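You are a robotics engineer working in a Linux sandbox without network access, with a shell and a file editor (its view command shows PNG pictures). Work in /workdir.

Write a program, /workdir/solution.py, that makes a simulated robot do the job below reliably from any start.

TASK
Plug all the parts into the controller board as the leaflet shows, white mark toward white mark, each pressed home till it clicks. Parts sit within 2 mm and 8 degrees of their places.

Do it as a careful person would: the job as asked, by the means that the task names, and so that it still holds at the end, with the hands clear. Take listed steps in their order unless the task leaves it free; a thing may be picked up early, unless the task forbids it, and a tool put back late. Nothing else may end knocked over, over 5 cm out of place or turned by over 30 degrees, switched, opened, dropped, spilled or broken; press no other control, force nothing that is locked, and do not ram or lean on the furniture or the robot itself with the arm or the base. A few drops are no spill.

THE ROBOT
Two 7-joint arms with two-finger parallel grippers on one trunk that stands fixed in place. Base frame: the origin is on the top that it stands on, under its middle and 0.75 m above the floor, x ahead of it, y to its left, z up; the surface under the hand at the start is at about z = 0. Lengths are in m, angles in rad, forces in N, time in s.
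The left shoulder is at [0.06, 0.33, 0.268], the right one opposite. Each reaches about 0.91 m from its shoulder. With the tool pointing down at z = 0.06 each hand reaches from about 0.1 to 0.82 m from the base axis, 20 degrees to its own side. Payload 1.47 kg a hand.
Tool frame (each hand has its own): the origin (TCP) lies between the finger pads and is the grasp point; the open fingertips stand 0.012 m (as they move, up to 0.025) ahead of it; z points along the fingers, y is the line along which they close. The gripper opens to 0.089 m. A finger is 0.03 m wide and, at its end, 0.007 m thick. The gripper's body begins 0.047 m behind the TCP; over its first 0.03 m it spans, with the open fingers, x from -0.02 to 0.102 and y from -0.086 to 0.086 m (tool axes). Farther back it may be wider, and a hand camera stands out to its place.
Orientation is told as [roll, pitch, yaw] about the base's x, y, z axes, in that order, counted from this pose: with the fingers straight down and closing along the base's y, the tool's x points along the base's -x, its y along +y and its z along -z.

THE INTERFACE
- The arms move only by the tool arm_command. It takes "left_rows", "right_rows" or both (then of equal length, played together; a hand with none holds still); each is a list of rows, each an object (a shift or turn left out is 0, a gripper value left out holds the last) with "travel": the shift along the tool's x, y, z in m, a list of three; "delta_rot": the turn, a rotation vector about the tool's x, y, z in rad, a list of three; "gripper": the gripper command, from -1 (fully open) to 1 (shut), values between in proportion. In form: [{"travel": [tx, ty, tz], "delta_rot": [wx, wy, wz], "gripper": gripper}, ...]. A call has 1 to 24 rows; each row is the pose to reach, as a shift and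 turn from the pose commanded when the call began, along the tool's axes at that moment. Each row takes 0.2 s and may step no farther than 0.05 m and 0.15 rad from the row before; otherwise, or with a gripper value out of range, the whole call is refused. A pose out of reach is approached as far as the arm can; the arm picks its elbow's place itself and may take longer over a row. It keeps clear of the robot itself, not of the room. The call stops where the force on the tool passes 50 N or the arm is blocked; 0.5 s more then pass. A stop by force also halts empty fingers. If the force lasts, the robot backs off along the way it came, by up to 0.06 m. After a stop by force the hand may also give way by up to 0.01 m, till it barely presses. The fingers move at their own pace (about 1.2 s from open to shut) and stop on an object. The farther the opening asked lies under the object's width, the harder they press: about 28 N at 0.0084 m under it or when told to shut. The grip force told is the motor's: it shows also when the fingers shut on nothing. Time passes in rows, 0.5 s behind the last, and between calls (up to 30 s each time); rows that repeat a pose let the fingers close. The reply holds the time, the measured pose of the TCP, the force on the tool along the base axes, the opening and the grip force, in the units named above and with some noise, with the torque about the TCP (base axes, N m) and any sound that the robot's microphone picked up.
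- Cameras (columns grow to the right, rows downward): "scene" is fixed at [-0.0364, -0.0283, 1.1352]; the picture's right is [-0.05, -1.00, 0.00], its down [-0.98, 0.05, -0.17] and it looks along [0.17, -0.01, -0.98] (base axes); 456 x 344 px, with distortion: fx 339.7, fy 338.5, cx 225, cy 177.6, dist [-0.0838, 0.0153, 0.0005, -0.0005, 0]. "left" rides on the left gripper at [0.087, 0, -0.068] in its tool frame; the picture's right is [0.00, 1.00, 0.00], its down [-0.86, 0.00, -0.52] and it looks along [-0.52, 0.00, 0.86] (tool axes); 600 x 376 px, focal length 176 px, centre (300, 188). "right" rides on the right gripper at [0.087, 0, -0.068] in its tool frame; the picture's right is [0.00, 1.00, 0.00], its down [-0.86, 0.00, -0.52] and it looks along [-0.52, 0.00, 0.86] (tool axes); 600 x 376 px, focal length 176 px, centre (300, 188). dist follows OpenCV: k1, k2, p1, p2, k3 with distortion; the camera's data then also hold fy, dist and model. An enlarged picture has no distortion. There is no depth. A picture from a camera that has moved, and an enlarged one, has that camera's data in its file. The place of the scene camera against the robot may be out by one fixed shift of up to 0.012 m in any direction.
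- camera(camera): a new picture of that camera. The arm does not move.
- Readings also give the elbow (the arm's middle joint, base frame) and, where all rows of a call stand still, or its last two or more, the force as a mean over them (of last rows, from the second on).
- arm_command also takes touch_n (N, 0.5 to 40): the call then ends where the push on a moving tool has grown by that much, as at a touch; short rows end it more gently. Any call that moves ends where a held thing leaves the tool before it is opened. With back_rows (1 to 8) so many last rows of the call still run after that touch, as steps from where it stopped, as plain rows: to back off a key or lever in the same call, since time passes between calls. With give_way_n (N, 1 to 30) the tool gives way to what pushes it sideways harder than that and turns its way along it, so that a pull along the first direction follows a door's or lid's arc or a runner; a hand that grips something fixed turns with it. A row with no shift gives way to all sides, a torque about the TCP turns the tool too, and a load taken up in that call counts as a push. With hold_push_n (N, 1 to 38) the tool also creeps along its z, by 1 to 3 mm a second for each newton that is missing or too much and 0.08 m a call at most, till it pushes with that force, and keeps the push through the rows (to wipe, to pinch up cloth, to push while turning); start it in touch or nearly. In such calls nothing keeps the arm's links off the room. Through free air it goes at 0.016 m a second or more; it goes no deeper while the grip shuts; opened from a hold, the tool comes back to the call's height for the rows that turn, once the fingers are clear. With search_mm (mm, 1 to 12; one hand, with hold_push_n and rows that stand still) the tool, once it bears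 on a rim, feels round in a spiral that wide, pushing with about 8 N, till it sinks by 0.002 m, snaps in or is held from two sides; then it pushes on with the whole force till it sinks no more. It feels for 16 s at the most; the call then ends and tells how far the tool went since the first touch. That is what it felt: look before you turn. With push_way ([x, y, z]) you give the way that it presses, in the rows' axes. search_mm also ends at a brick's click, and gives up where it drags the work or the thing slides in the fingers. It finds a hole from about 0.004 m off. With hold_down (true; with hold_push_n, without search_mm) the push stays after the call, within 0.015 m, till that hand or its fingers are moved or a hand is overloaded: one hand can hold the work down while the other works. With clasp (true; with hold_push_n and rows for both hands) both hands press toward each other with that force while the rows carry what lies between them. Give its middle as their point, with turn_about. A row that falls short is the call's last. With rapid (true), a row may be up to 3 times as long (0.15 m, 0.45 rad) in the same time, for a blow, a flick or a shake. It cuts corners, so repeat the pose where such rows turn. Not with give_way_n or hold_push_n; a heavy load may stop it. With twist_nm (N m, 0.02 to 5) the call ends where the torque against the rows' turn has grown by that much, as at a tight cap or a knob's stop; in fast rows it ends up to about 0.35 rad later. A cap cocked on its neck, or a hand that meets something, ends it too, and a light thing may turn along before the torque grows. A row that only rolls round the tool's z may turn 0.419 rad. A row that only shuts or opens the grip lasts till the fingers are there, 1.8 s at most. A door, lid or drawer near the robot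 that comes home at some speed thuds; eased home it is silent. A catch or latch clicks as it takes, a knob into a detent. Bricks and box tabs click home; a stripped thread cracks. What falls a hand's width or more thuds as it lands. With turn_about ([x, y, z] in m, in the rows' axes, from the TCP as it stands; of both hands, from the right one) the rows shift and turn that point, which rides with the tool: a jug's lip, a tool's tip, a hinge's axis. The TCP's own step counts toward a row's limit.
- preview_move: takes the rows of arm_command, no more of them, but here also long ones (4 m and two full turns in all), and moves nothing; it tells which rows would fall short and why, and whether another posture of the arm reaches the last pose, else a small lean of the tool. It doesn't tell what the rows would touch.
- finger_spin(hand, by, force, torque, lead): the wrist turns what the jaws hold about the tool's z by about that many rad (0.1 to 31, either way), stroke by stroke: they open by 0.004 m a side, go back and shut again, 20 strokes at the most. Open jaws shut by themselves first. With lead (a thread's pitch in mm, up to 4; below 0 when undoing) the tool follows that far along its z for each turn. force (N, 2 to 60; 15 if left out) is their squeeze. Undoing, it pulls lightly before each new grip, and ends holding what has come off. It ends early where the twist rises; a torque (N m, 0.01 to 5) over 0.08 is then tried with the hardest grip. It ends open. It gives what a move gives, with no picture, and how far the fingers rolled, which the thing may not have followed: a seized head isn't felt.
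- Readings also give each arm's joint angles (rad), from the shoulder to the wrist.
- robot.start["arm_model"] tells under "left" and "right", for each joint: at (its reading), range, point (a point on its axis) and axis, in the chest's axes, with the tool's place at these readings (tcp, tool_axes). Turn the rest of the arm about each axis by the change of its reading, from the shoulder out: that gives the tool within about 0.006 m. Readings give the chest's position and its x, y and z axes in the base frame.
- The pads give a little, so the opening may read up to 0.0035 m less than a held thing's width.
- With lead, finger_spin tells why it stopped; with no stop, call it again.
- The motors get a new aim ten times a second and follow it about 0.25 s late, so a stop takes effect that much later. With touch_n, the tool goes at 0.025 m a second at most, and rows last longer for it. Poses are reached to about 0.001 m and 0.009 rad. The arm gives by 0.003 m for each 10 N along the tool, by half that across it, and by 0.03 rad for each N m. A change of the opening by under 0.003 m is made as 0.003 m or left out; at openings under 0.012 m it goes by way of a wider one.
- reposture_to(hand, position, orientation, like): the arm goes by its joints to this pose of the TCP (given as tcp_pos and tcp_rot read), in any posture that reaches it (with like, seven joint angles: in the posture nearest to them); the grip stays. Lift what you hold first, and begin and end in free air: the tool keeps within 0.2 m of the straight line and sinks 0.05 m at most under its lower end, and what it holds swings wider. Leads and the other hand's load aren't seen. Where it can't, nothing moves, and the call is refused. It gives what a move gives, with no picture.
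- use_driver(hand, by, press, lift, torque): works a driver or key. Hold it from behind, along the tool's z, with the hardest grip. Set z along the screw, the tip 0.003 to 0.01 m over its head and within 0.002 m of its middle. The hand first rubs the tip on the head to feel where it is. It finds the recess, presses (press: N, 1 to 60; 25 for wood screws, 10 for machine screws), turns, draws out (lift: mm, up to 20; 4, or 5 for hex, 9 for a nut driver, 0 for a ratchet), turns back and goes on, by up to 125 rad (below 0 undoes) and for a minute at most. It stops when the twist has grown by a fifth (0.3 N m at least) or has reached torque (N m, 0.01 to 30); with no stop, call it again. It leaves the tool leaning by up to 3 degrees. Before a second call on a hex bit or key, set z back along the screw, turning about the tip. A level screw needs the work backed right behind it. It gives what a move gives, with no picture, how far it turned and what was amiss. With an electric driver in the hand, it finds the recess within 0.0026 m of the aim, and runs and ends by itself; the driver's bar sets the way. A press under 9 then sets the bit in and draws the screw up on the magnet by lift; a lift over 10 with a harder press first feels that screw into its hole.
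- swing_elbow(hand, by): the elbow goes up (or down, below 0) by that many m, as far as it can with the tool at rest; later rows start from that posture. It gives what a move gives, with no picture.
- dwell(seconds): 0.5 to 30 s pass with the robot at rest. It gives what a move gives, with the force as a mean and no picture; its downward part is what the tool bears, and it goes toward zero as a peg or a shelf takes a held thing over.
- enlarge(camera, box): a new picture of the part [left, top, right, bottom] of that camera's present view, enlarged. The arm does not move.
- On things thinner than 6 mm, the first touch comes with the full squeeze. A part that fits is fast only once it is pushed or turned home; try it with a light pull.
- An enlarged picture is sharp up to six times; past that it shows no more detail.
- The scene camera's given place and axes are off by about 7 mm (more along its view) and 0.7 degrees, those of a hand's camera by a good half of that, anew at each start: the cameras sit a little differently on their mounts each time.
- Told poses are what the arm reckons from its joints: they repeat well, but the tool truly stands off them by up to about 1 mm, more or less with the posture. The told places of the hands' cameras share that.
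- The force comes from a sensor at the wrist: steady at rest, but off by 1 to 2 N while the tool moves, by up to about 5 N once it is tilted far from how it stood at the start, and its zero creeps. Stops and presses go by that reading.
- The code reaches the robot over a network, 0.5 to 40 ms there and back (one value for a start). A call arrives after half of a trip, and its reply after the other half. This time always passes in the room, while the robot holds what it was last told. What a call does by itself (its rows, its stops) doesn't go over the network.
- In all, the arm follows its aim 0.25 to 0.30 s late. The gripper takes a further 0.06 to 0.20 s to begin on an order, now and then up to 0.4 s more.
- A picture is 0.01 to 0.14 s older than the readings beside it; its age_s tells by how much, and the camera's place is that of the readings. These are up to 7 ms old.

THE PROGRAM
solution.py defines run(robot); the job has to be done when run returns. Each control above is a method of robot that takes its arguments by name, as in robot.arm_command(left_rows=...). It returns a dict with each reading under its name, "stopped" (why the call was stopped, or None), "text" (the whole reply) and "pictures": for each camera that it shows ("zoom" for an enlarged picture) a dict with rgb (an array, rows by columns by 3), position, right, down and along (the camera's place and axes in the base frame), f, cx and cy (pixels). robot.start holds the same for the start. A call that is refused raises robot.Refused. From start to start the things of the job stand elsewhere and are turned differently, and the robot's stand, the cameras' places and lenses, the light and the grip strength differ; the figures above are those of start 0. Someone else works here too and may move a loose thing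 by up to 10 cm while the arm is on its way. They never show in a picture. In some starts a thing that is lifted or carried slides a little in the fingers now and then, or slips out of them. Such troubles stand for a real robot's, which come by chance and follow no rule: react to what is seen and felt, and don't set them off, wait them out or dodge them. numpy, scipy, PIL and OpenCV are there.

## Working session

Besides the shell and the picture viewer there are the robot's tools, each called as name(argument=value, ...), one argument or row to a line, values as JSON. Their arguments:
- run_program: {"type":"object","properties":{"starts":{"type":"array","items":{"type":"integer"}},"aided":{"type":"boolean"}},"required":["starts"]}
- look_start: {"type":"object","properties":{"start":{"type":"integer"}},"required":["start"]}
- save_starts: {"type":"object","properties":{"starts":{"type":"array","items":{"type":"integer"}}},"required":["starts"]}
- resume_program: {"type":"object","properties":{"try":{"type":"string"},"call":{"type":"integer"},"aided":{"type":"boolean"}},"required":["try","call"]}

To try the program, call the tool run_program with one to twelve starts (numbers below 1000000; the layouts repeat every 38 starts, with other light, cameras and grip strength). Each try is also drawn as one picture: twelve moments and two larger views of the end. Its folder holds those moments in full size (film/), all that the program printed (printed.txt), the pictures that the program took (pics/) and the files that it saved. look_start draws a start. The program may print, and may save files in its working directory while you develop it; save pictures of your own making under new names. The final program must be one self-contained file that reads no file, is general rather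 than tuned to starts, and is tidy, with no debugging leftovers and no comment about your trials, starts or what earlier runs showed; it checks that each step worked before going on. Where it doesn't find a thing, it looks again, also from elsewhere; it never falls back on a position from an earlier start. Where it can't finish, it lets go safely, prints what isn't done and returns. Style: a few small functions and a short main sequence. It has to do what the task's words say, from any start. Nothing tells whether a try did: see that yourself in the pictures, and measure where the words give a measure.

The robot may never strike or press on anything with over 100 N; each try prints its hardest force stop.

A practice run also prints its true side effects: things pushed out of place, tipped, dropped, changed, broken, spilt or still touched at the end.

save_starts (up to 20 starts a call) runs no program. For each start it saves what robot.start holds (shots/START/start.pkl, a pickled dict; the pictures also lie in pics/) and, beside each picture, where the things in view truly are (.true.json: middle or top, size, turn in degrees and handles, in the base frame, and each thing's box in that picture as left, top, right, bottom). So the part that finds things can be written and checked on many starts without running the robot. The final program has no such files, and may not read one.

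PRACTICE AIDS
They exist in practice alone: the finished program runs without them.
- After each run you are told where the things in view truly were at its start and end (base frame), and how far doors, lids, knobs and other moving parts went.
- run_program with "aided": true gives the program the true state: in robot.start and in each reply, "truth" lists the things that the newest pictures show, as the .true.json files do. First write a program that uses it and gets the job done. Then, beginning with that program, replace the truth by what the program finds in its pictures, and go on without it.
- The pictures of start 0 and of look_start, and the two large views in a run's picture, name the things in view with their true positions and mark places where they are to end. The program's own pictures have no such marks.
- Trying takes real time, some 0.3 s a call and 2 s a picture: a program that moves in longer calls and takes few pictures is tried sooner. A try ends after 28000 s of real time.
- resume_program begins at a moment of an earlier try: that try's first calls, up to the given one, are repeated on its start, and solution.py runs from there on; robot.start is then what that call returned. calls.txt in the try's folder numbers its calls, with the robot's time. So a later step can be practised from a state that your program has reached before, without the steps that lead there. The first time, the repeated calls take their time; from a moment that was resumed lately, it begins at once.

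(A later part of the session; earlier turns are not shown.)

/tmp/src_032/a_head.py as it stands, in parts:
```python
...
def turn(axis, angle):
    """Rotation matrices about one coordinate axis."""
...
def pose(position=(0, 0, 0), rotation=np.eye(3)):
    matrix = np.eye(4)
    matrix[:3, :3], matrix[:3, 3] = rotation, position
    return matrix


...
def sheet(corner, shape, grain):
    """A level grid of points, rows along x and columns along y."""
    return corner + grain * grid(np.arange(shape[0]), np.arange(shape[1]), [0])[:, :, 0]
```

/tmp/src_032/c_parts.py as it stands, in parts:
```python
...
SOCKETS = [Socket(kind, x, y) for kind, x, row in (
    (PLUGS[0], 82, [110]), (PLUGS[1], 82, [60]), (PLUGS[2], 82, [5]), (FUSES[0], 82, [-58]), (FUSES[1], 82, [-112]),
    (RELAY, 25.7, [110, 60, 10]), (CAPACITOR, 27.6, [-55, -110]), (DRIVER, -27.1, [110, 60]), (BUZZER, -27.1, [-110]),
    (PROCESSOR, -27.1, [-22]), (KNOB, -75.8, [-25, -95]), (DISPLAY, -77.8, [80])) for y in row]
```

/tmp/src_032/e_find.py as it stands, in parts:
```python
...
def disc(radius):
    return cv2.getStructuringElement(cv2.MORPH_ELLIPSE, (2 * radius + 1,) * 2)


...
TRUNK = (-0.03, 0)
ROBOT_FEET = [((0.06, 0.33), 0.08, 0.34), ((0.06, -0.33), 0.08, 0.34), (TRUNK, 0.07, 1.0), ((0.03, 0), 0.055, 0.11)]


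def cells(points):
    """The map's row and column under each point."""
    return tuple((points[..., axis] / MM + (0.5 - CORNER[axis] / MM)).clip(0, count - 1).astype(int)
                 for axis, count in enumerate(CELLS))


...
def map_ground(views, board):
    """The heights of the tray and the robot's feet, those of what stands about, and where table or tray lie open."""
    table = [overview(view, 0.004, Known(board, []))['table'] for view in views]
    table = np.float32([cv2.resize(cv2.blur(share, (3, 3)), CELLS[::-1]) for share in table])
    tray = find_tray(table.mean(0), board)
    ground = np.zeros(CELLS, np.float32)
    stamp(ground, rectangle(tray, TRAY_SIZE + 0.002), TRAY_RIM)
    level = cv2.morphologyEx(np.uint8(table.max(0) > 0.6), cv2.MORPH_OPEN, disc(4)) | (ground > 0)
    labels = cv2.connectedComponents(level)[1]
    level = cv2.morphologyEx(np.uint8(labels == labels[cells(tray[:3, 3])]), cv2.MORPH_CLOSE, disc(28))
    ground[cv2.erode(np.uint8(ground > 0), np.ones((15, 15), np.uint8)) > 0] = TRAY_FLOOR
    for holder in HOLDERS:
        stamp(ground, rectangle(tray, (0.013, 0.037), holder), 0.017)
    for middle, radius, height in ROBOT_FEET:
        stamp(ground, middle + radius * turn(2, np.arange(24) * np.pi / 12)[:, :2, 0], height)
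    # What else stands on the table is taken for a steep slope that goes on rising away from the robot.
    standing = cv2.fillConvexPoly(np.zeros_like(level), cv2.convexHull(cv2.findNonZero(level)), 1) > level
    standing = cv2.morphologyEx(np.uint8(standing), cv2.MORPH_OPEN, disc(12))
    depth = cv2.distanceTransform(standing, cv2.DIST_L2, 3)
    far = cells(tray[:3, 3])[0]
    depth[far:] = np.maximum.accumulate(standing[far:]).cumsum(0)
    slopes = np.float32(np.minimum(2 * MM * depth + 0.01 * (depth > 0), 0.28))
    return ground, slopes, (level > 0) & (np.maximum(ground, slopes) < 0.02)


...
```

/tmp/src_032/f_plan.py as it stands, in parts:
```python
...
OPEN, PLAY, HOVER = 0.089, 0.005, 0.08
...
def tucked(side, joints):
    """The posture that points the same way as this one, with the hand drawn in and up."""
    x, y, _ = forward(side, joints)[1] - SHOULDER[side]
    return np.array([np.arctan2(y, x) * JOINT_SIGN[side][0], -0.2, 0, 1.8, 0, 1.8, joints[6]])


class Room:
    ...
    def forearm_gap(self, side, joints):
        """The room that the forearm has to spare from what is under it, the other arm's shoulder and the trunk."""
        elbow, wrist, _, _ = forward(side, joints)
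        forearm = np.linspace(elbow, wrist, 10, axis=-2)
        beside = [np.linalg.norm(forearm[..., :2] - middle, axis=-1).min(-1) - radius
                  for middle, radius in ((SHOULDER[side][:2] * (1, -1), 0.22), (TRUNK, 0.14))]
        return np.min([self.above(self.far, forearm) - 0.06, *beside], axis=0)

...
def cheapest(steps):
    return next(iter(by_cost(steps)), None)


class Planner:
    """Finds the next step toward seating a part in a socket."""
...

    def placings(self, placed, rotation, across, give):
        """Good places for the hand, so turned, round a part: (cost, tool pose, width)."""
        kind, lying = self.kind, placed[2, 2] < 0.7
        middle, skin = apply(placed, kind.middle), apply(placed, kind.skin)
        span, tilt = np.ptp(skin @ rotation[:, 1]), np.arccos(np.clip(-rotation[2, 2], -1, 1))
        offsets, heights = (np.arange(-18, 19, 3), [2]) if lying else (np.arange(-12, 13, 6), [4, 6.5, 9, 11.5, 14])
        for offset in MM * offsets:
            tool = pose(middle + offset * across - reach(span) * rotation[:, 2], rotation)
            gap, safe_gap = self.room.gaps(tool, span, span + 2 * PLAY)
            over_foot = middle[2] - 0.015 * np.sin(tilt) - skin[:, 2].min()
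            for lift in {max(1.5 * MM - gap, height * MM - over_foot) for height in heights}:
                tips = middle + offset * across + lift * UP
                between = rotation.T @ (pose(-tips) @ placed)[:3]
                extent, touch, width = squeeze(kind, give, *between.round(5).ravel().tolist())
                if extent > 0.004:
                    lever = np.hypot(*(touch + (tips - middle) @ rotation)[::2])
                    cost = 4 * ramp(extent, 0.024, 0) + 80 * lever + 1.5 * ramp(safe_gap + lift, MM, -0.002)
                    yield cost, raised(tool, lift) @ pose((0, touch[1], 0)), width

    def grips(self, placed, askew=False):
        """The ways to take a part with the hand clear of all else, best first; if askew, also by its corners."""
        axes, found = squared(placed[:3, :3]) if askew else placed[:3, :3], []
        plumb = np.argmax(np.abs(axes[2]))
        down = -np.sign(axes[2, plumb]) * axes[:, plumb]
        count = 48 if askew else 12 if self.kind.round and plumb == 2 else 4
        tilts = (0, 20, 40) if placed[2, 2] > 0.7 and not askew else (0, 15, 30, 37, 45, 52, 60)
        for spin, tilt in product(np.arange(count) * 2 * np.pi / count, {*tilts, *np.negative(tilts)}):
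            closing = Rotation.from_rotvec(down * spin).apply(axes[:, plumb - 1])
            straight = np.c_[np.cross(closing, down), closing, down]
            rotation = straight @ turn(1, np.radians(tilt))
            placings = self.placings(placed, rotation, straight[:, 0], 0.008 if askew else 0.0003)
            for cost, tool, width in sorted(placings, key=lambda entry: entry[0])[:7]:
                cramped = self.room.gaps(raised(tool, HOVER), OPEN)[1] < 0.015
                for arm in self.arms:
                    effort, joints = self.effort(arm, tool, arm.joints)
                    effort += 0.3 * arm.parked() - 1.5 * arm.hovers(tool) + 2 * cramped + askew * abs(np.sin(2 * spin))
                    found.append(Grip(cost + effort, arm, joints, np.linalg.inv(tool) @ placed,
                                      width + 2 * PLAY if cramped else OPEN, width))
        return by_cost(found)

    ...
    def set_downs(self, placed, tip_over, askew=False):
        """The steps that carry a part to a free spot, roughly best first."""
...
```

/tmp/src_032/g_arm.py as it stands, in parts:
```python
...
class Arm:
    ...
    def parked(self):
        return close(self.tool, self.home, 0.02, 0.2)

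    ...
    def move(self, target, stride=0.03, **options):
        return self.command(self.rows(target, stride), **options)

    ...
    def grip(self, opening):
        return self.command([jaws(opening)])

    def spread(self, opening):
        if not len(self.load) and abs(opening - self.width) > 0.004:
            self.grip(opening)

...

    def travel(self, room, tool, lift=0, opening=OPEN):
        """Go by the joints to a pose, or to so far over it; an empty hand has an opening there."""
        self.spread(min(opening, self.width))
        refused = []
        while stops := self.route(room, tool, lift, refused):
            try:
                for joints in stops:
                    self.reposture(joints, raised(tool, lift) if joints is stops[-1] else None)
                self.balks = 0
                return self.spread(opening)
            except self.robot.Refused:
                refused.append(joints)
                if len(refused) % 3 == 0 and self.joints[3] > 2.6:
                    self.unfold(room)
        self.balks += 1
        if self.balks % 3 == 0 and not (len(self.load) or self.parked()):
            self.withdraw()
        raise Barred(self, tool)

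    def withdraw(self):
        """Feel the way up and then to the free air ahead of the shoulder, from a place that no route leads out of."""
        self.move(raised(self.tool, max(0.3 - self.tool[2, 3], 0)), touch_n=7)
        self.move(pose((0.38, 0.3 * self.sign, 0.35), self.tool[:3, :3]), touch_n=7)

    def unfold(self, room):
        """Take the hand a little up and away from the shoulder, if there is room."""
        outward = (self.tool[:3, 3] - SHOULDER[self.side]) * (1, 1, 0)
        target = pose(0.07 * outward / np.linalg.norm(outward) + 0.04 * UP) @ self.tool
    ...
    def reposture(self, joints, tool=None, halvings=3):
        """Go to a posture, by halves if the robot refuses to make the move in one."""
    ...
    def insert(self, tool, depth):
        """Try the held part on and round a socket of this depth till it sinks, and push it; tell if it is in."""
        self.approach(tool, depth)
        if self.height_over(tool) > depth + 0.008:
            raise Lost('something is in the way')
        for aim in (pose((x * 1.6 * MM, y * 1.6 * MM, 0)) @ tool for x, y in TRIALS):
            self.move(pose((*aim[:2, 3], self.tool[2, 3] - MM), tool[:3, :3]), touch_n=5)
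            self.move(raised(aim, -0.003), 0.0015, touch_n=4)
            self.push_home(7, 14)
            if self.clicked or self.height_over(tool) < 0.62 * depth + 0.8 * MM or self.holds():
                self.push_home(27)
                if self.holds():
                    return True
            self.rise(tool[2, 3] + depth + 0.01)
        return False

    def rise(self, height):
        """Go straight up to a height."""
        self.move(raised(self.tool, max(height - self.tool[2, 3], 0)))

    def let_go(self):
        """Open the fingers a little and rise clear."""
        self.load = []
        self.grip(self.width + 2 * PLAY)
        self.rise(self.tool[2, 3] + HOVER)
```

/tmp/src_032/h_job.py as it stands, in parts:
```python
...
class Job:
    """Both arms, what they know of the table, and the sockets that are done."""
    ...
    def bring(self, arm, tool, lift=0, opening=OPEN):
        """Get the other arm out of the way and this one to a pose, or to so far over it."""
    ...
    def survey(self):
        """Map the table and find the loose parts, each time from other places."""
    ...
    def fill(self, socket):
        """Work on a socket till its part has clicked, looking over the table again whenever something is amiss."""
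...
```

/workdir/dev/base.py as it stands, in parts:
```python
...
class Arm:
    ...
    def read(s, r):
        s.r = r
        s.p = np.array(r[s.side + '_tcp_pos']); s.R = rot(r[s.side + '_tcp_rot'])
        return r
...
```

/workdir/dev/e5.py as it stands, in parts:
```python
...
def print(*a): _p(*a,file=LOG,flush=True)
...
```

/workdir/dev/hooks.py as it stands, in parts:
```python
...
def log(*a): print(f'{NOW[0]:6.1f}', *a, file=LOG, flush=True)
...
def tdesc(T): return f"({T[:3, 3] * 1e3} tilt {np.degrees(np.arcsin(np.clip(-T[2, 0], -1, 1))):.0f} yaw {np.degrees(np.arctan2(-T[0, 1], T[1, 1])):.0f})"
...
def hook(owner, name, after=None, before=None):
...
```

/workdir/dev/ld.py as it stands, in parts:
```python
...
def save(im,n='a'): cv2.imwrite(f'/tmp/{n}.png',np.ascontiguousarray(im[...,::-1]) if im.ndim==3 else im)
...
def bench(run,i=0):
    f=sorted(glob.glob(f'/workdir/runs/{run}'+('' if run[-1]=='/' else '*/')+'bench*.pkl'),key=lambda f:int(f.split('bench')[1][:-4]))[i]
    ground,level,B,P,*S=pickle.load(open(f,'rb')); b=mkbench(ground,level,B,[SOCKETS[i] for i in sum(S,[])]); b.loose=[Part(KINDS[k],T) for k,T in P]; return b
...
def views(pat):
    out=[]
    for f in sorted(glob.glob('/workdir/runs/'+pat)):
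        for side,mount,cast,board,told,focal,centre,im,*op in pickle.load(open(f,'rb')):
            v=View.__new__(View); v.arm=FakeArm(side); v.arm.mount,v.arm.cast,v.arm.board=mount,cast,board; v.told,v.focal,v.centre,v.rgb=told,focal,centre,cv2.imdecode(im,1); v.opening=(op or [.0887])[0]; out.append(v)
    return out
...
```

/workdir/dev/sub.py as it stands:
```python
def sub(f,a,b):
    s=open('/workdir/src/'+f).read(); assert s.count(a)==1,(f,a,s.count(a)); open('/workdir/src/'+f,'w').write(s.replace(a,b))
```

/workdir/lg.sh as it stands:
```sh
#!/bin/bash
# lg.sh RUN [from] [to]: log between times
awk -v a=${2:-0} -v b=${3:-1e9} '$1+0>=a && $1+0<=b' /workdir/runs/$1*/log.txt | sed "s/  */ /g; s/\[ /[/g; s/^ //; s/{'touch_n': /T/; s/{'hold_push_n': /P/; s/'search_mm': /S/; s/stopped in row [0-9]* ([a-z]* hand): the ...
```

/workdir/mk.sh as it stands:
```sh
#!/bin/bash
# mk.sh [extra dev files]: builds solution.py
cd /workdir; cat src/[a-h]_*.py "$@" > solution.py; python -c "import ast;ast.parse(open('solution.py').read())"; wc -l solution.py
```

View /tmp/a.png

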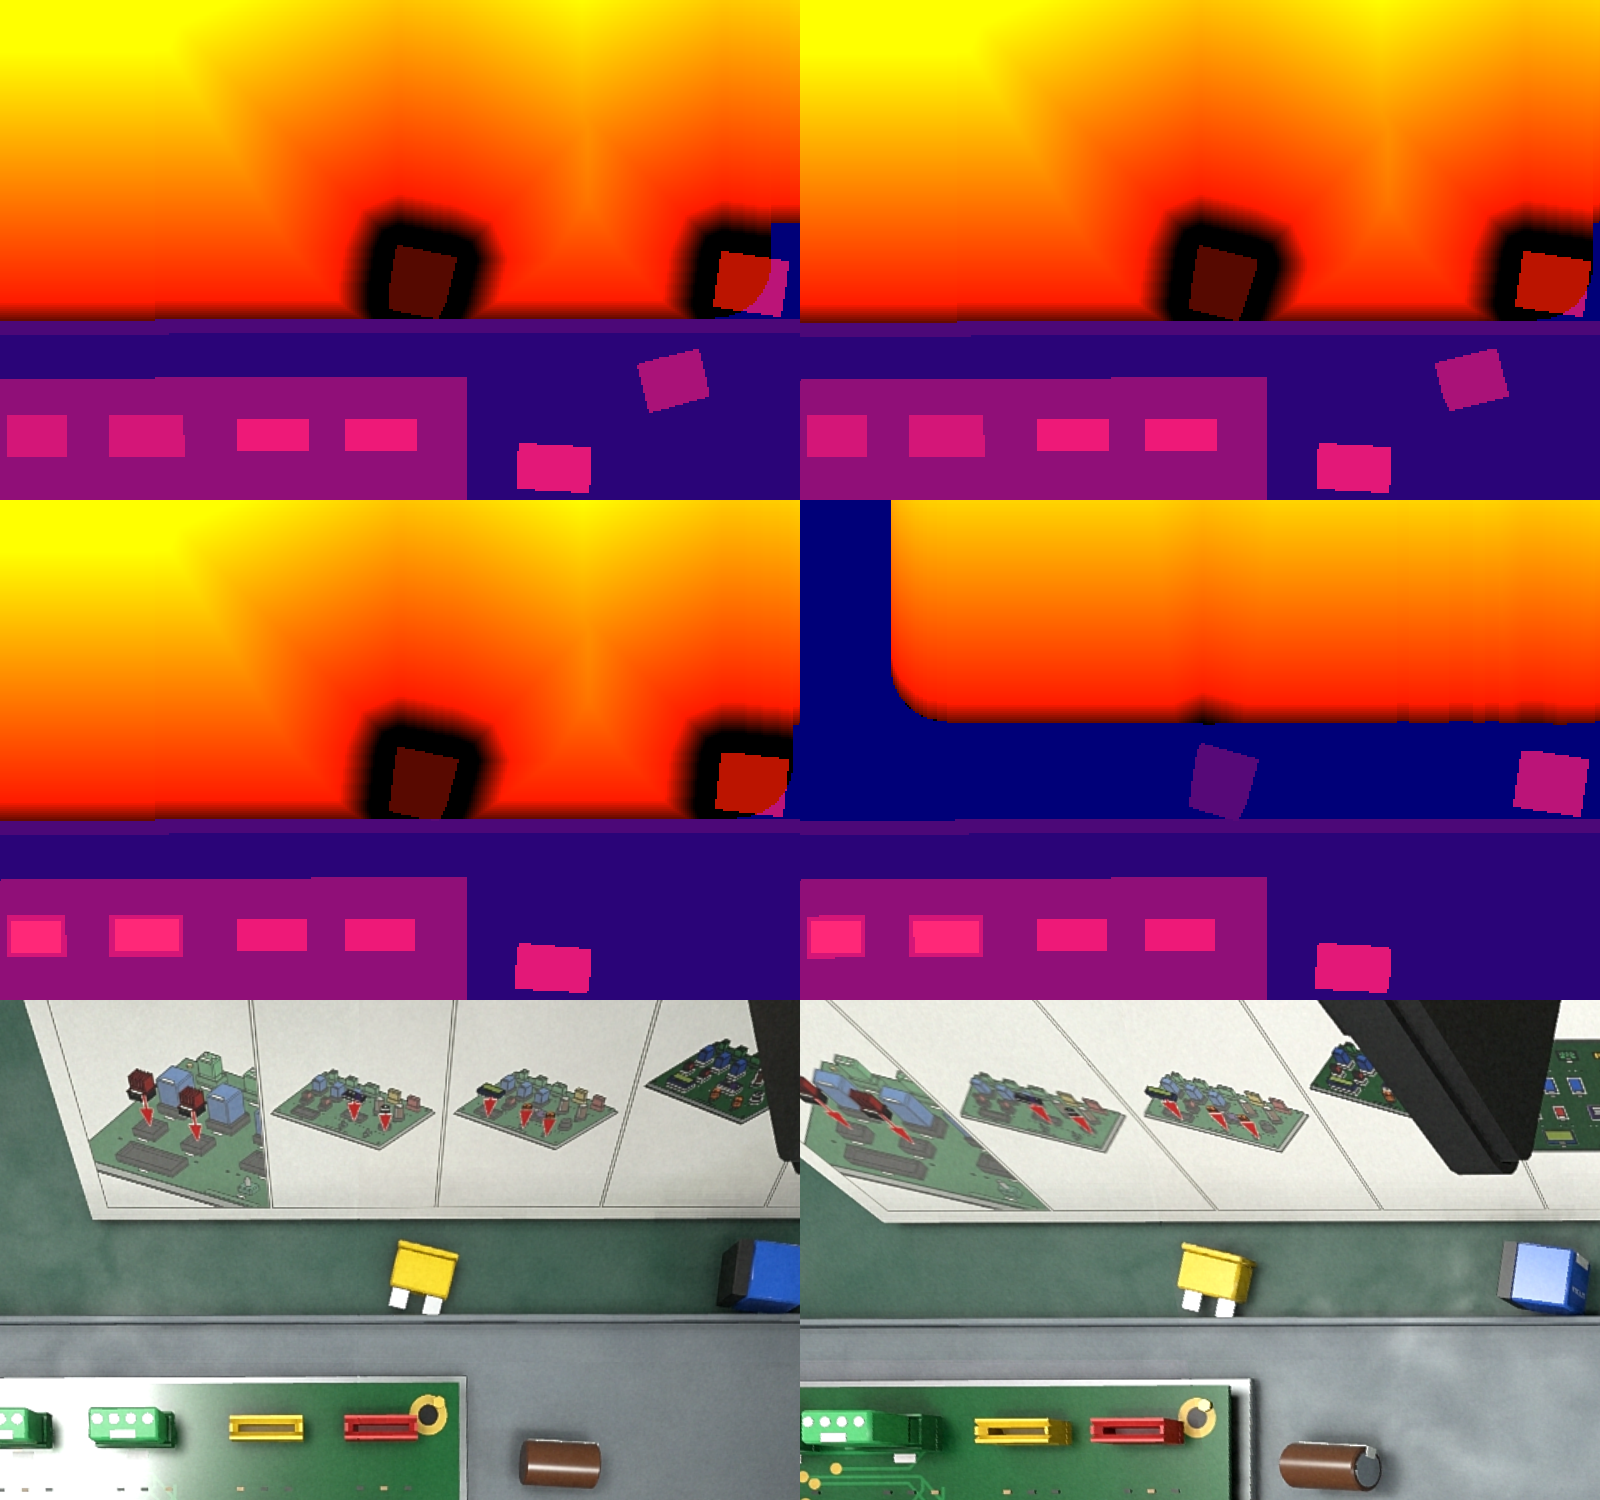

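```bash
cd /workdir && cat > /tmp/e1.py <<'E'
exec(open('dev/sub.py').read())
sub('e_find.py', """    labels = cv2.connectedComponents(level)[1]
""", """    labels = cv2.connectedComponents(level | (cv2.dilate(ground, disc(10)) > 0))[1] * level
""")
sub('e_find.py', """ROBOT_FEET = [((0.06, 0.33), 0.08, 0.34), ((0.06, -0.33), 0.08, 0.34), (TRUNK, 0.07, 1.0), ((0.03, 0), 0.055, 0.11)]
""", """# The robot's fixed parts as columns: middle, radius and height.
ROBOT_FEET = [((0.06, 0.33), 0.08, 0.34), ((0.06, -0.33), 0.08, 0.34),
              (TRUNK, 0.052, 1.0), ((0, 0), 0.057, 0.05), ((0.033, 0), 0.052, 0.11)]
""")
sub('f_plan.py', '''    def placings(self, placed, rotation, across, give):
        """Good places for the hand, so turned, round a part: (cost, tool pose, width)."""
        kind, lying = self.kind, placed[2, 2] < 0.7
''', '''    def placings(self, placed, rotation, across, askew):
        """Good places for the hand, so turned, round a part: (cost, tool pose, width)."""
        kind, lying, give = self.kind, placed[2, 2] < 0.7, 0.008 if askew else 0.0003
''')
sub('f_plan.py', "if extent > 0.004:", "if extent > 0.004 and width > 0.75 * span * askew:")
sub('f_plan.py', "straight[:, 0], 0.008 if askew else 0.0003)", "straight[:, 0], askew)")
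sub('g_arm.py', '''    def travel(self, room, tool, lift=0, opening=OPEN):
        """Go by the joints to a pose, or to so far over it; an empty hand has an opening there."""
        self.spread(min(opening, self.width))
        refused = []
''', '''    def follow_route(self, room, tool, lift=0):
        """Try one route after the other to so far over a pose; tell whether the arm got there."""
        refused = []
''')
sub('g_arm.py', '''                return self.spread(opening)
            except''', '''                return True
            except''')
sub('g_arm.py', '''        self.balks += 1
        if self.balks % 3 == 0 and not (len(self.load) or self.parked()):
            self.withdraw()
''', '''        return False

    def travel(self, room, tool, lift=0, opening=OPEN):
        """Go by the joints to a pose, or to so far over it; an empty hand has an opening there."""
        self.spread(min(opening, self.width))
        if self.follow_route(room, tool, lift):
            return self.spread(opening)
        self.balks += 1
        if self.balks % 6 == 0 and not (len(self.load) or self.parked() or self.follow_route(room, self.home)):
            self.withdraw()
''')
sub('g_arm.py', '''        self.move(pose((0.38, 0.3 * self.sign, 0.35), self.tool[:3, :3]), touch_n=7)
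''', '''        self.move(pose((0.38, 0.3 * self.sign, 0.35), self.tool[:3, :3]), touch_n=7)
        if self.tool[0, 3] < 0.3 and self.tool[2, 3] > 0.28:
            with suppress(self.robot.Refused):
                self.reposture(0.85 * self.joints + 0.15 * tucked(self.side, self.joints))
''')
E
python /tmp/e1.py; cat > /tmp/a6.py <<'E'
exec(open('/workdir/dev/ld.py').read())
ims=[]
for n in sys.argv[2:]:
    f=sorted(glob.glob(f'/workdir/runs/032_start{n}/survey*.pkl'),key=len)[0]
    V=views(f.split('runs/')[1]); b=bench(f'032_start{n}/')
    g,s,l=map_ground(V,b.board); print(n,(l&~b.level).sum(),(~l&b.level).sum())
    ims.append(np.uint8(np.dstack([l*255,b.level*255,np.clip(s/.28,0,1)*255]))[::-4,::-4])
save(np.vstack(ims),sys.argv[1])
E
(timeout 200 python /tmp/a6.py a 135 114 118 121 124 &  timeout 200 python /tmp/a6.py b 127 130 140 145 149; wait); python -c "
import cv2,numpy as np; cv2.imwrite('/tmp/a.png',np.hstack([cv2.imread('/tmp/a.png'),cv2.imread('/tmp/b.png')]))"; grep -n "^38[0-9] " runs/032_start149/calls.txt; ls dev
```

```text
135 37748 18
114 280 18
118 448 18
121 290 18
124 385 18
127 339 18
130 387 18
140 396 18
145 340 18
149 359 18
380:380 632.4 s dwell
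381:381 632.4 s enlarge
382:382 634.5 s reposture_to
383:383 637.0 s reposture_to
384:384 638.2 s dwell
385:385 638.2 s camera
386:386 638.2 s enlarge
387:387 638.3 s enlarge
388:388 638.3 s enlarge
389:389 638.3 s enlarge
ba.py
ba2.py
base.py
carry.py
col.py
dims.py
e1.py
e2.py
e3.py
e4.py
e5.py
ed.py
epi.py
hooks.py
ins.py
k1.py
kin.py
ld.py
mont.py
s1.py
sock.py
sock2.py
sub.py
t_all.py
t_caught.py
t_close.py
t_cr.py
t_drop.py
t_elbow.py
t_elbow2.py
t_far.py
t_force.py
t_fp.py
t_held.py
t_held2.py
t_joint.py
t_loop.py
t_map.py
t_near.py
t_plan.py
t_press.py
t_ref.py
t_replay.py
t_round.py
t_route.py
t_search.py
t_seek.py
t_show.py
t_single.py
t_width.py
t_yaw.py
x1.py
x2.py
x3.py
x4.py
x5.py
x6.py
x7.py
x8.py
```

View /tmp/a.png

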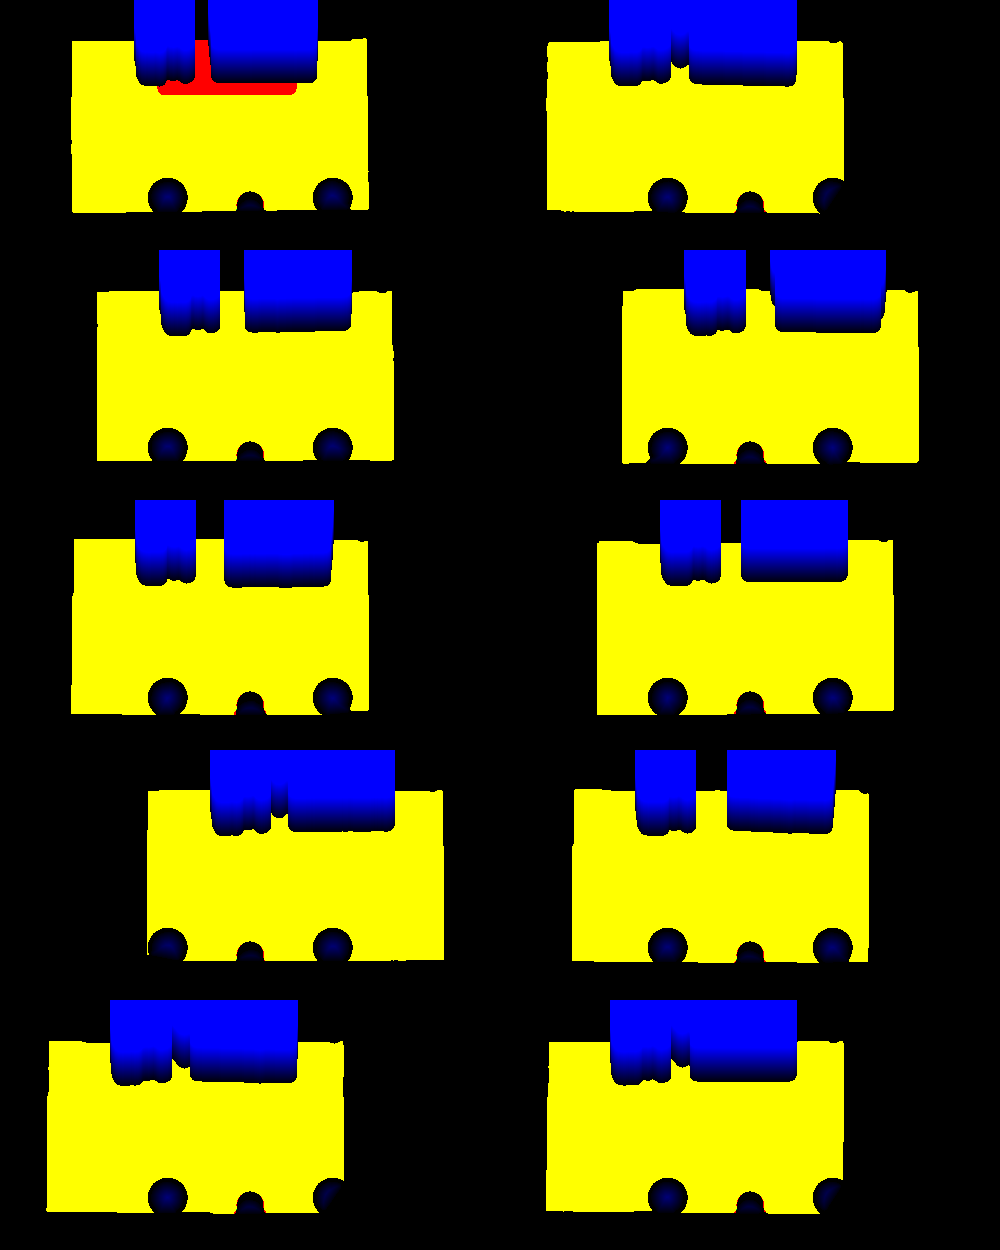

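```bash
cd /workdir && cat > /tmp/e2.py <<'E'
exec(open('dev/sub.py').read())
sub('e_find.py', """ROBOT_FEET = [((0.06, 0.33), 0.08, 0.34), ((0.06, -0.33), 0.08, 0.34),
              (TRUNK, 0.052, 1.0), ((0, 0), 0.057, 0.05), ((0.033, 0), 0.052, 0.11)]
""", """ROBOT_FEET = [((0.06, 0.33), 0.08, 0.34), ((0.06, -0.33), 0.08, 0.34),
              (TRUNK, 0.052, 1.0), ((-0.11, 0), 0.06, 1.0), ((0, 0), 0.057, 0.05), ((0.033, 0), 0.052, 0.11)]
""")
sub('f_plan.py', "beside = [np.linalg.norm(forearm[..., :2] - middle, axis=-1).min(-1) - radius", "beside = [np.linalg.norm(np.maximum(forearm[..., :2] - middle, (0, -np.inf)), axis=-1).min(-1) - radius")
E
python /tmp/e2.py
cat > dev/t_seed.py <<'E'

def _run(robot):
    job = Job(robot); n = 4 if robot.start['time_s'] < 700 else 9
    job.seated += SOCKETS[:n]
    job.fill(SOCKETS[n])
    job.bring(None, None)
E
./mk.sh dev/hooks.py dev/t_seed.py; W=170 ./lg.sh 030_start99 | grep -v REFUSED | grep -E "SEEK|FOUND|FILLED|!! (adv|sur|sea)|INSPECT|PLAN|TAKE" | awk '/FILLED relay/{n++} n>=3' | head -50
```

```text
1852 solution.py
1843.3 FILLED relay True
1843.3 PLAN 1.7s capacitor left c 0.4 w 21.8 ([402.9 -93.9 34.2] tilt -0 yaw -2) -> SEAT ([353.2 66.1 50.2] tilt -0 yaw 1)
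1854.5 INSPECT v36 1.4s True capacitor [415.4 -94.4 22.8] tilt 0 dir 0 up z m 375 q [1.7] TRUE smoothing ca err [0.4 0.6 -0.2] yaw -90.0 tilt 0
1854.5 PLAN 2.0s capacitor left c -1.1 w 21.8 ([403.4 -94.5 34.2] tilt -0 yaw 0) -> SEAT ([353.2 66.1 50.2] tilt -0 yaw 1)
1854.5 TAKE capacitor
1947.3 FILLED capacitor True
1947.3 PLAN 39.2s capacitor left c 14.7 w 35.0 ([259. -332.9 29.5] tilt 15 yaw -113) -> spot ([355.2 443.5 34.5] tilt 15 yaw -143)
1986.8 INSPECT v39 1.1s True capacitor [257.4 -338.9 10.9] tilt 90 dir 157 up x m 1 q [1.3] TRUE smoothing ca err [1.4 1.1 -0.1] yaw -114.0 tilt 90
2030.6 INSPECT v40 1.3s True capacitor [256.5 -338.7 10.9] tilt 90 dir 157 up x m 38 q [1.2 1.2] TRUE smoothing ca err [0.5 1.3 -0.1] yaw -114.0 tilt 90
2043.8 INSPECT v41 2.7s True capacitor [257.2 -339. 10.9] tilt 90 dir 158 up x m 4 q [1.2 1.2 1.3] TRUE smoothing ca err [1.2 1. -0.1] yaw -114.0 tilt 90
2043.8 PLAN 28.2s capacitor left c 15.0 w 35.0 ([259.9 -333.3 29.5] tilt 15 yaw -112) -> spot ([355.2 443.6 34.5] tilt 15 yaw -142)
2076.9 INSPECT v42 3.7s True capacitor [257.1 -338.6 10.9] tilt 90 dir 156 up x m 0 q [1.3 1.2 1.2 1.3] TRUE smoothing ca err [1.1 1.4 -0.1] yaw -114.0 tilt 90
2076.9 PLAN 31.1s capacitor left c 13.5 w 35.0 ([259.9 -332.9 29.5] tilt 15 yaw -114) -> spot ([355.3 443.5 34.5] tilt 15 yaw -144)
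2076.9 TAKE capacitor
2117.2 !! advance Trouble the capacitor was not gripped
2117.2 PLAN 32.1s capacitor left c 13.5 w 35.0 ([259.9 -332.9 29.5] tilt 15 yaw -114) -> spot ([355.3 443.5 34.5] tilt 15 yaw -144)
2151.9 INSPECT v43 2.9s False capacitor [250.7 -260.1 17.8] tilt 0 dir 0 up z m 0 q [0.] TRUE smoothing ca err [96.7 93.9 6.8] yaw -70.0 tilt 90
2151.9 !! advance Trouble the capacitor is not where it seemed to be
2240.8 SEEK survey 59s 8 board [335.2 121. 17. ] missing []
2240.8 PLAN 32.7s capacitor left c 23.0 w 21.8 ([174.5 -345.4 31.3] tilt 30 yaw -161) -> spot ([267.2 -130.4 36.3] tilt 30 yaw 109)
2292.6 INSPECT v44 1.5s True capacitor [156.2 -352.5 10.9] tilt 90 dir -160 up x m 205 q [1.4] TRUE smoothing ca err [2.2 1.5 -0.1] yaw -70.0 tilt 90
2336.1 PLAN 41.1s capacitor left c 21.2 w 21.8 ([173.6 -346. 31.3] tilt 30 yaw -160) -> spot ([278.3 -113.1 36.3] tilt 30 yaw 170)
2372.2 INSPECT v45 3.5s True capacitor [156.1 -352.5 10.9] tilt 90 dir -160 up x m 208 q [1.4 1.4] TRUE smoothing ca err [2.1 1.5 -0.1] yaw -70.0 tilt 90
2372.2 PLAN 36.5s capacitor left c 19.5 w 21.8 ([173.5 -346.1 31.3] tilt 30 yaw -160) -> spot ([278.3 -113.2 36.3] tilt 30 yaw 170)
2372.2 TAKE capacitor
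2372.2 !! advance Barred ([173.5 -346.1 31.3] tilt 30 yaw -160)
2372.2 PLAN 30.0s capacitor left c 22.8 w 21.8 ([177.5 -344.7 29.3] tilt -52 yaw 20) -> spot ([282.5 -113.9 34.3] tilt -52 yaw -10)
2372.2 !! advance Barred ([177.5 -344.7 29.3] tilt -52 yaw 20)
2372.2 PLAN 24.7s capacitor right c 24.0 w 21.8 ([175.9 -345.2 31.1] tilt 37 yaw -160) -> spot ([289.8 -152.7 36.1] tilt 37 yaw -160)
2445.5 INSPECT v46 1.5s True capacitor [155.7 -352.6 10.9] tilt 90 dir -160 up x m 198 q [1.3] TRUE smoothing ca err [1.7 1.4 -0.1] yaw -70.0 tilt 90
2470.7 PLAN 30.1s capacitor right c 24.2 w 21.8 ([175.6 -345.4 31.1] tilt 37 yaw -160) -> spot ([510.8 -353.7 31.1] tilt 37 yaw 170)
2504.0 INSPECT v47 1.9s True capacitor [155.7 -352.5 10.9] tilt 90 dir -160 up x m 234 q [1.3 1.3] TRUE smoothing ca err [1.7 1.5 -0.1] yaw -70.0 tilt 90
2504.0 PLAN 23.2s capacitor right c 22.4 w 21.8 ([175.6 -345.3 31.1] tilt 37 yaw -160) -> spot ([510.8 -353.8 31.1] tilt 37 yaw 170)
2504.0 TAKE capacitor
2540.4 !! advance Trouble the capacitor was not gripped
2540.4 PLAN 28.7s capacitor right c 24.0 w 21.8 ([177.2 -344.8 29.3] tilt -52 yaw 20) -> spot ([507.4 -364.8 29.3] tilt -52 yaw -40)
2588.0 INSPECT v48 1.1s True capacitor [154.5 -352.9 10.9] tilt 90 dir 20 up x m 33 q [1.5] TRUE smoothing ca err [0.5 1.1 -0.1] yaw -70.0 tilt 90
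2610.9 PLAN 2.8s capacitor right c 10.6 w 21.8 ([178.8 -344.2 29.3] tilt -52 yaw 20) -> spot ([277.3 -103.8 48.6] tilt 38 yaw -160)
2624.4 INSPECT v49 1.7s True capacitor [154.4 -352.5 10.9] tilt 90 dir 21 up x m 26 q [1.5 1.5] TRUE smoothing ca err [0.4 1.5 -0.1] yaw -70.0 tilt 90
2647.7 PLAN 4.0s capacitor right c 10.6 w 21.8 ([178.6 -343.5 29.3] tilt -52 yaw 21) -> spot ([277.2 -153.6 48.6] tilt 38 yaw -159)
2647.7 !! advance Barred ([178.6 -343.5 29.3] tilt -52 yaw 21)
2647.7 PLAN 9.3s capacitor left c 5.4 w 27.9 ([169.6 -349.4 31. ] tilt 30 yaw -174) -> spot ([244.8 -113.2 36. ] tilt 30 yaw 6)
2678.0 INSPECT v50 3.3s True capacitor [154.4 -353.2 10. ] tilt 88 dir -160 up x m 8 q [1.4 1.4 1.4] TRUE smoothing ca err [0.4 0.8 -1. ] yaw -70.0 tilt 90
2678.0 PLAN 5.7s capacitor left c 3.1 w 28.0 ([169.6 -350.2 30.5] tilt 30 yaw -175) -> spot ([274. -114.4 36.9] tilt 28 yaw 155)
2678.0 TAKE capacitor
2703.5 !! advance Trouble the capacitor was not gripped
2703.5 PLAN 6.9s capacitor right c 5.2 w 26.7 ([172.1 -349.5 30.3] tilt 37 yaw -175) -> spot ([286.8 -156. 36.9] tilt 35 yaw -175)
2730.3 INSPECT v51 1.4s True capacitor [155.7 -352.8 10.9] tilt 90 dir -160 up x m 192 q [1.4] TRUE smoothing ca err [1.7 1.2 -0.1] yaw -70.0 tilt 90
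2750.6 PLAN 7.9s capacitor left c 4.3 w 24.0 ([182.6 -338.1 31. ] tilt 30 yaw -145) -> spot ([290.6 -110.7 36. ] tilt 30 yaw -175)
2783.3 INSPECT v52 2.9s True capacitor [154.6 -352.8 10.9] tilt 90 dir -161 up x m 223 q [1.3 1.3] TRUE smoothing ca err [0.6 1.2 -0.1] yaw -70.0 tilt 90
```

resume_program(
  try="032_start149",
  call=381,
)

```text
start 149: the program crashed; ended at 621 s after 0 calls; force stops 0; side effects: none; picture: runs/033_start149/film.png
truly, at the start (base frame, m): plug-in relay middle [0.442, 0.437, 0.016], turned -20.0 degrees; plug-in relay middle [0.306, 0.422, 0.016], turned 139.0 degrees; plug-in relay middle [0.397, -0.055, 0.016], turned 178.0 degrees; smoothing capacitor middle [0.408, -0.008, 0.016], turned -140.0 degrees; smoothing capacitor middle [0.304, -0.162, 0.016], turned 53.0 degrees; two-way terminal plug middle [0.423, 0.621, 0.013], turned 165.0 degrees; three-way terminal plug middle [0.118, 0.504, 0.008], turned 54.0 degrees; four-way terminal plug middle [0.453, -0.038, 0.013], turned 90.0 degrees; yellow plug-in fuse middle [0.279, 0.025, 0.01], turned 119.0 degrees; red plug-in fuse middle [0.063, -0.087, 0.005], turned 165.0 degrees; motor driver module middle [0.316, 0.56, 0.013], turned 169.0 degrees; motor driver module middle [0.269, 0.615, 0.013], turned -46.0 degrees; processor module middle [0.255, -0.054, 0.013], turned -141.0 degrees; plug-in buzzer middle [0.356, -0.081, 0.015], turned -24.0 degrees; display module middle [0.223, 0.448, 0.014], turned -69.0 degrees; orange pointer knob middle [0.093, -0.151, 0.009], turned -70.0 degrees
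truly, at the end (base frame, m): plug-in relay middle [0.442, 0.438, 0.016], turned -20.0 degrees; plug-in relay middle [0.306, 0.422, 0.016], turned 139.0 degrees; plug-in relay middle [0.397, -0.055, 0.016], turned 178.0 degrees; smoothing capacitor middle [0.403, -0.022, 0.016], turned -137.0 degrees; smoothing capacitor middle [0.304, -0.162, 0.016], turned 53.0 degrees; two-way terminal plug middle [0.412, 0.33, 0.033], turned -90.0 degrees; three-way terminal plug middle [0.52, 0.646, 0.008], turned -102.0 degrees; four-way terminal plug middle [0.444, 0.022, 0.013], turned -112.0 degrees; yellow plug-in fuse middle [0.412, 0.162, 0.036], turned 89.0 degrees; red plug-in fuse middle [0.077, -0.131, 0.005], turned -155.0 degrees; motor driver module middle [0.316, 0.56, 0.013], turned 169.0 degrees; motor driver module middle [0.269, 0.615, 0.013], turned -46.0 degrees; processor module middle [0.255, -0.054, 0.013], turned -141.0 degrees; plug-in buzzer middle [0.356, -0.081, 0.015], turned -24.0 degrees; display module middle [0.223, 0.448, 0.014], turned -69.0 degrees; orange pointer knob middle [0.44, 0.58, 0.014], turned 28.0 degrees
Traceback (most recent call last):
  File "solution.py", line 1837, in run
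    try: _run(Spy(robot))
         ~~~~^^^^^^^^^^^^
  File "solution.py", line 1849, in _run
    job = Job(robot); n = 4 if robot.start['time_s'] < 700 else 9
  File "solution.py", line 1486, in __init__
    self.arms = [Arm(robot, side) for side in SIDES]
                 ~~~^^^^^^^^^^^^^
  File "solution.py", line 1234, in __init__
    picture = robot.start['pictures'][side]
              ~~~~~~~~~~~~~~~~~~~~~~~^^^^^^
KeyError: 'left'
```

```bash
cd /workdir && cat > dev/t_tight.py <<'E'

CASES = [[(4, (-0.03, -0.09)), (5, (0.05, 0.23))], [(3, (0.155, -0.35)), (1, (-0.02, 0.09))],
         [(8, (0.1, -0.24)), (16, (0.1, 0.0))], [(10, (0.14, 0.39)), (13, (0.02, -0.21))]]
TARGET = [None]
_plan2 = Planner.plan
def plan2(P):
    if TARGET[0] is None: return _plan2(P)
    t = np.r_[TARGET[0], 0]; offs = sheet(np.array([-.04, -.04, 0]), (9, 9), .01).reshape(-1, 3)
    P.spots = lambda placed: [(300 * np.linalg.norm(o), t + o) for o in offs if cv2.dilate(P.bench.ground, disc(1))[cells(t + o)] < .002 and P.bench.ground[cells(t + o + .022 * turn(2, np.arange(8) * .785)[:, :, 0])].max() < .002]
    s = cheapest(islice(P.set_downs(P.part.pose, False), 50))
    log('TESTPLAN', s and (s.grip.arm.side, s.cost, tdesc(s.goal @ np.linalg.inv(s.grip.hold))))
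    if not s: TARGET[0] = None; return _plan2(P)
    return s
Planner.plan = plan2
def placed(r, t, job, kind, grip, goal):
    if TARGET[0] is not None and np.linalg.norm(goal[:2, 3] - TARGET[0]) < .08: TARGET[0] = None; log('PLACED', goal[:3, 3] * 1e3); job.mishaps = 2; job.bring(None, None)
hook(Job, 'set_down', placed)
CAP = 800
def _run(robot):
    job = Job(robot); job.survey()
    y = job.bench.board[1, 3]
    for n, t in CASES[0 if y > .17 else 1 if y > .07 else 2 if y > -.03 else 3]:
        TARGET[0] = t; job.fill(SOCKETS[n])
    job.bring(None, None)
E
./mk.sh dev/hooks.py dev/t_tight.py; W=200 ./lg.sh 030_start99 2504 2541 | grep -v REFUSED
```

```text
1870 solution.py
2504.0 INSPECT v47 1.9s True capacitor [155.7 -352.5 10.9] tilt 90 dir -160 up x m 234 q [1.3 1.3] TRUE smoothing ca err [1.7 1.5 -0.1] yaw -70.0 tilt 90
2504.0 PLAN 23.2s capacitor right c 22.4 w 21.8 ([175.6 -345.3 31.1] tilt 37 yaw -160) -> spot ([510.8 -353.8 31.1] tilt 37 yaw 170)
2504.0 TAKE capacitor
2535.9 #702 r [175.7 -345.4 110.9] F [-0.8 0.6 -0.6] w 31.2 stops so far: 1, the hardest at 50 N
2537.3 #703 r [175.1 -345.2 101.6] F [-0.8 0.3 -0.4] w 31.2 T7} right hand out of reach, approached as far as the arm can: row 1 (row 1: the arm would meet the robot's body; short by 0.017 m and 0.0 r
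2538.8 #704 r [175.1 -345.2 101.6] F [-0.7 0.5 -0.5] w 41.2 stops so far: 1, the hardest at 50 N
2540.4 #705 r [174.7 -345.7 181.5] F [-0.7 0.6 -0.8] w 41.2 stops so far: 1, the hardest at 50 N
2540.4 !! take Trouble the capacitor was not gripped
2540.4 !! advance Trouble the capacitor was not gripped
2540.4 PLAN 28.7s capacitor right c 24.0 w 21.8 ([177.2 -344.8 29.3] tilt -52 yaw 20) -> spot ([507.4 -364.8 29.3] tilt -52 yaw -40)
```

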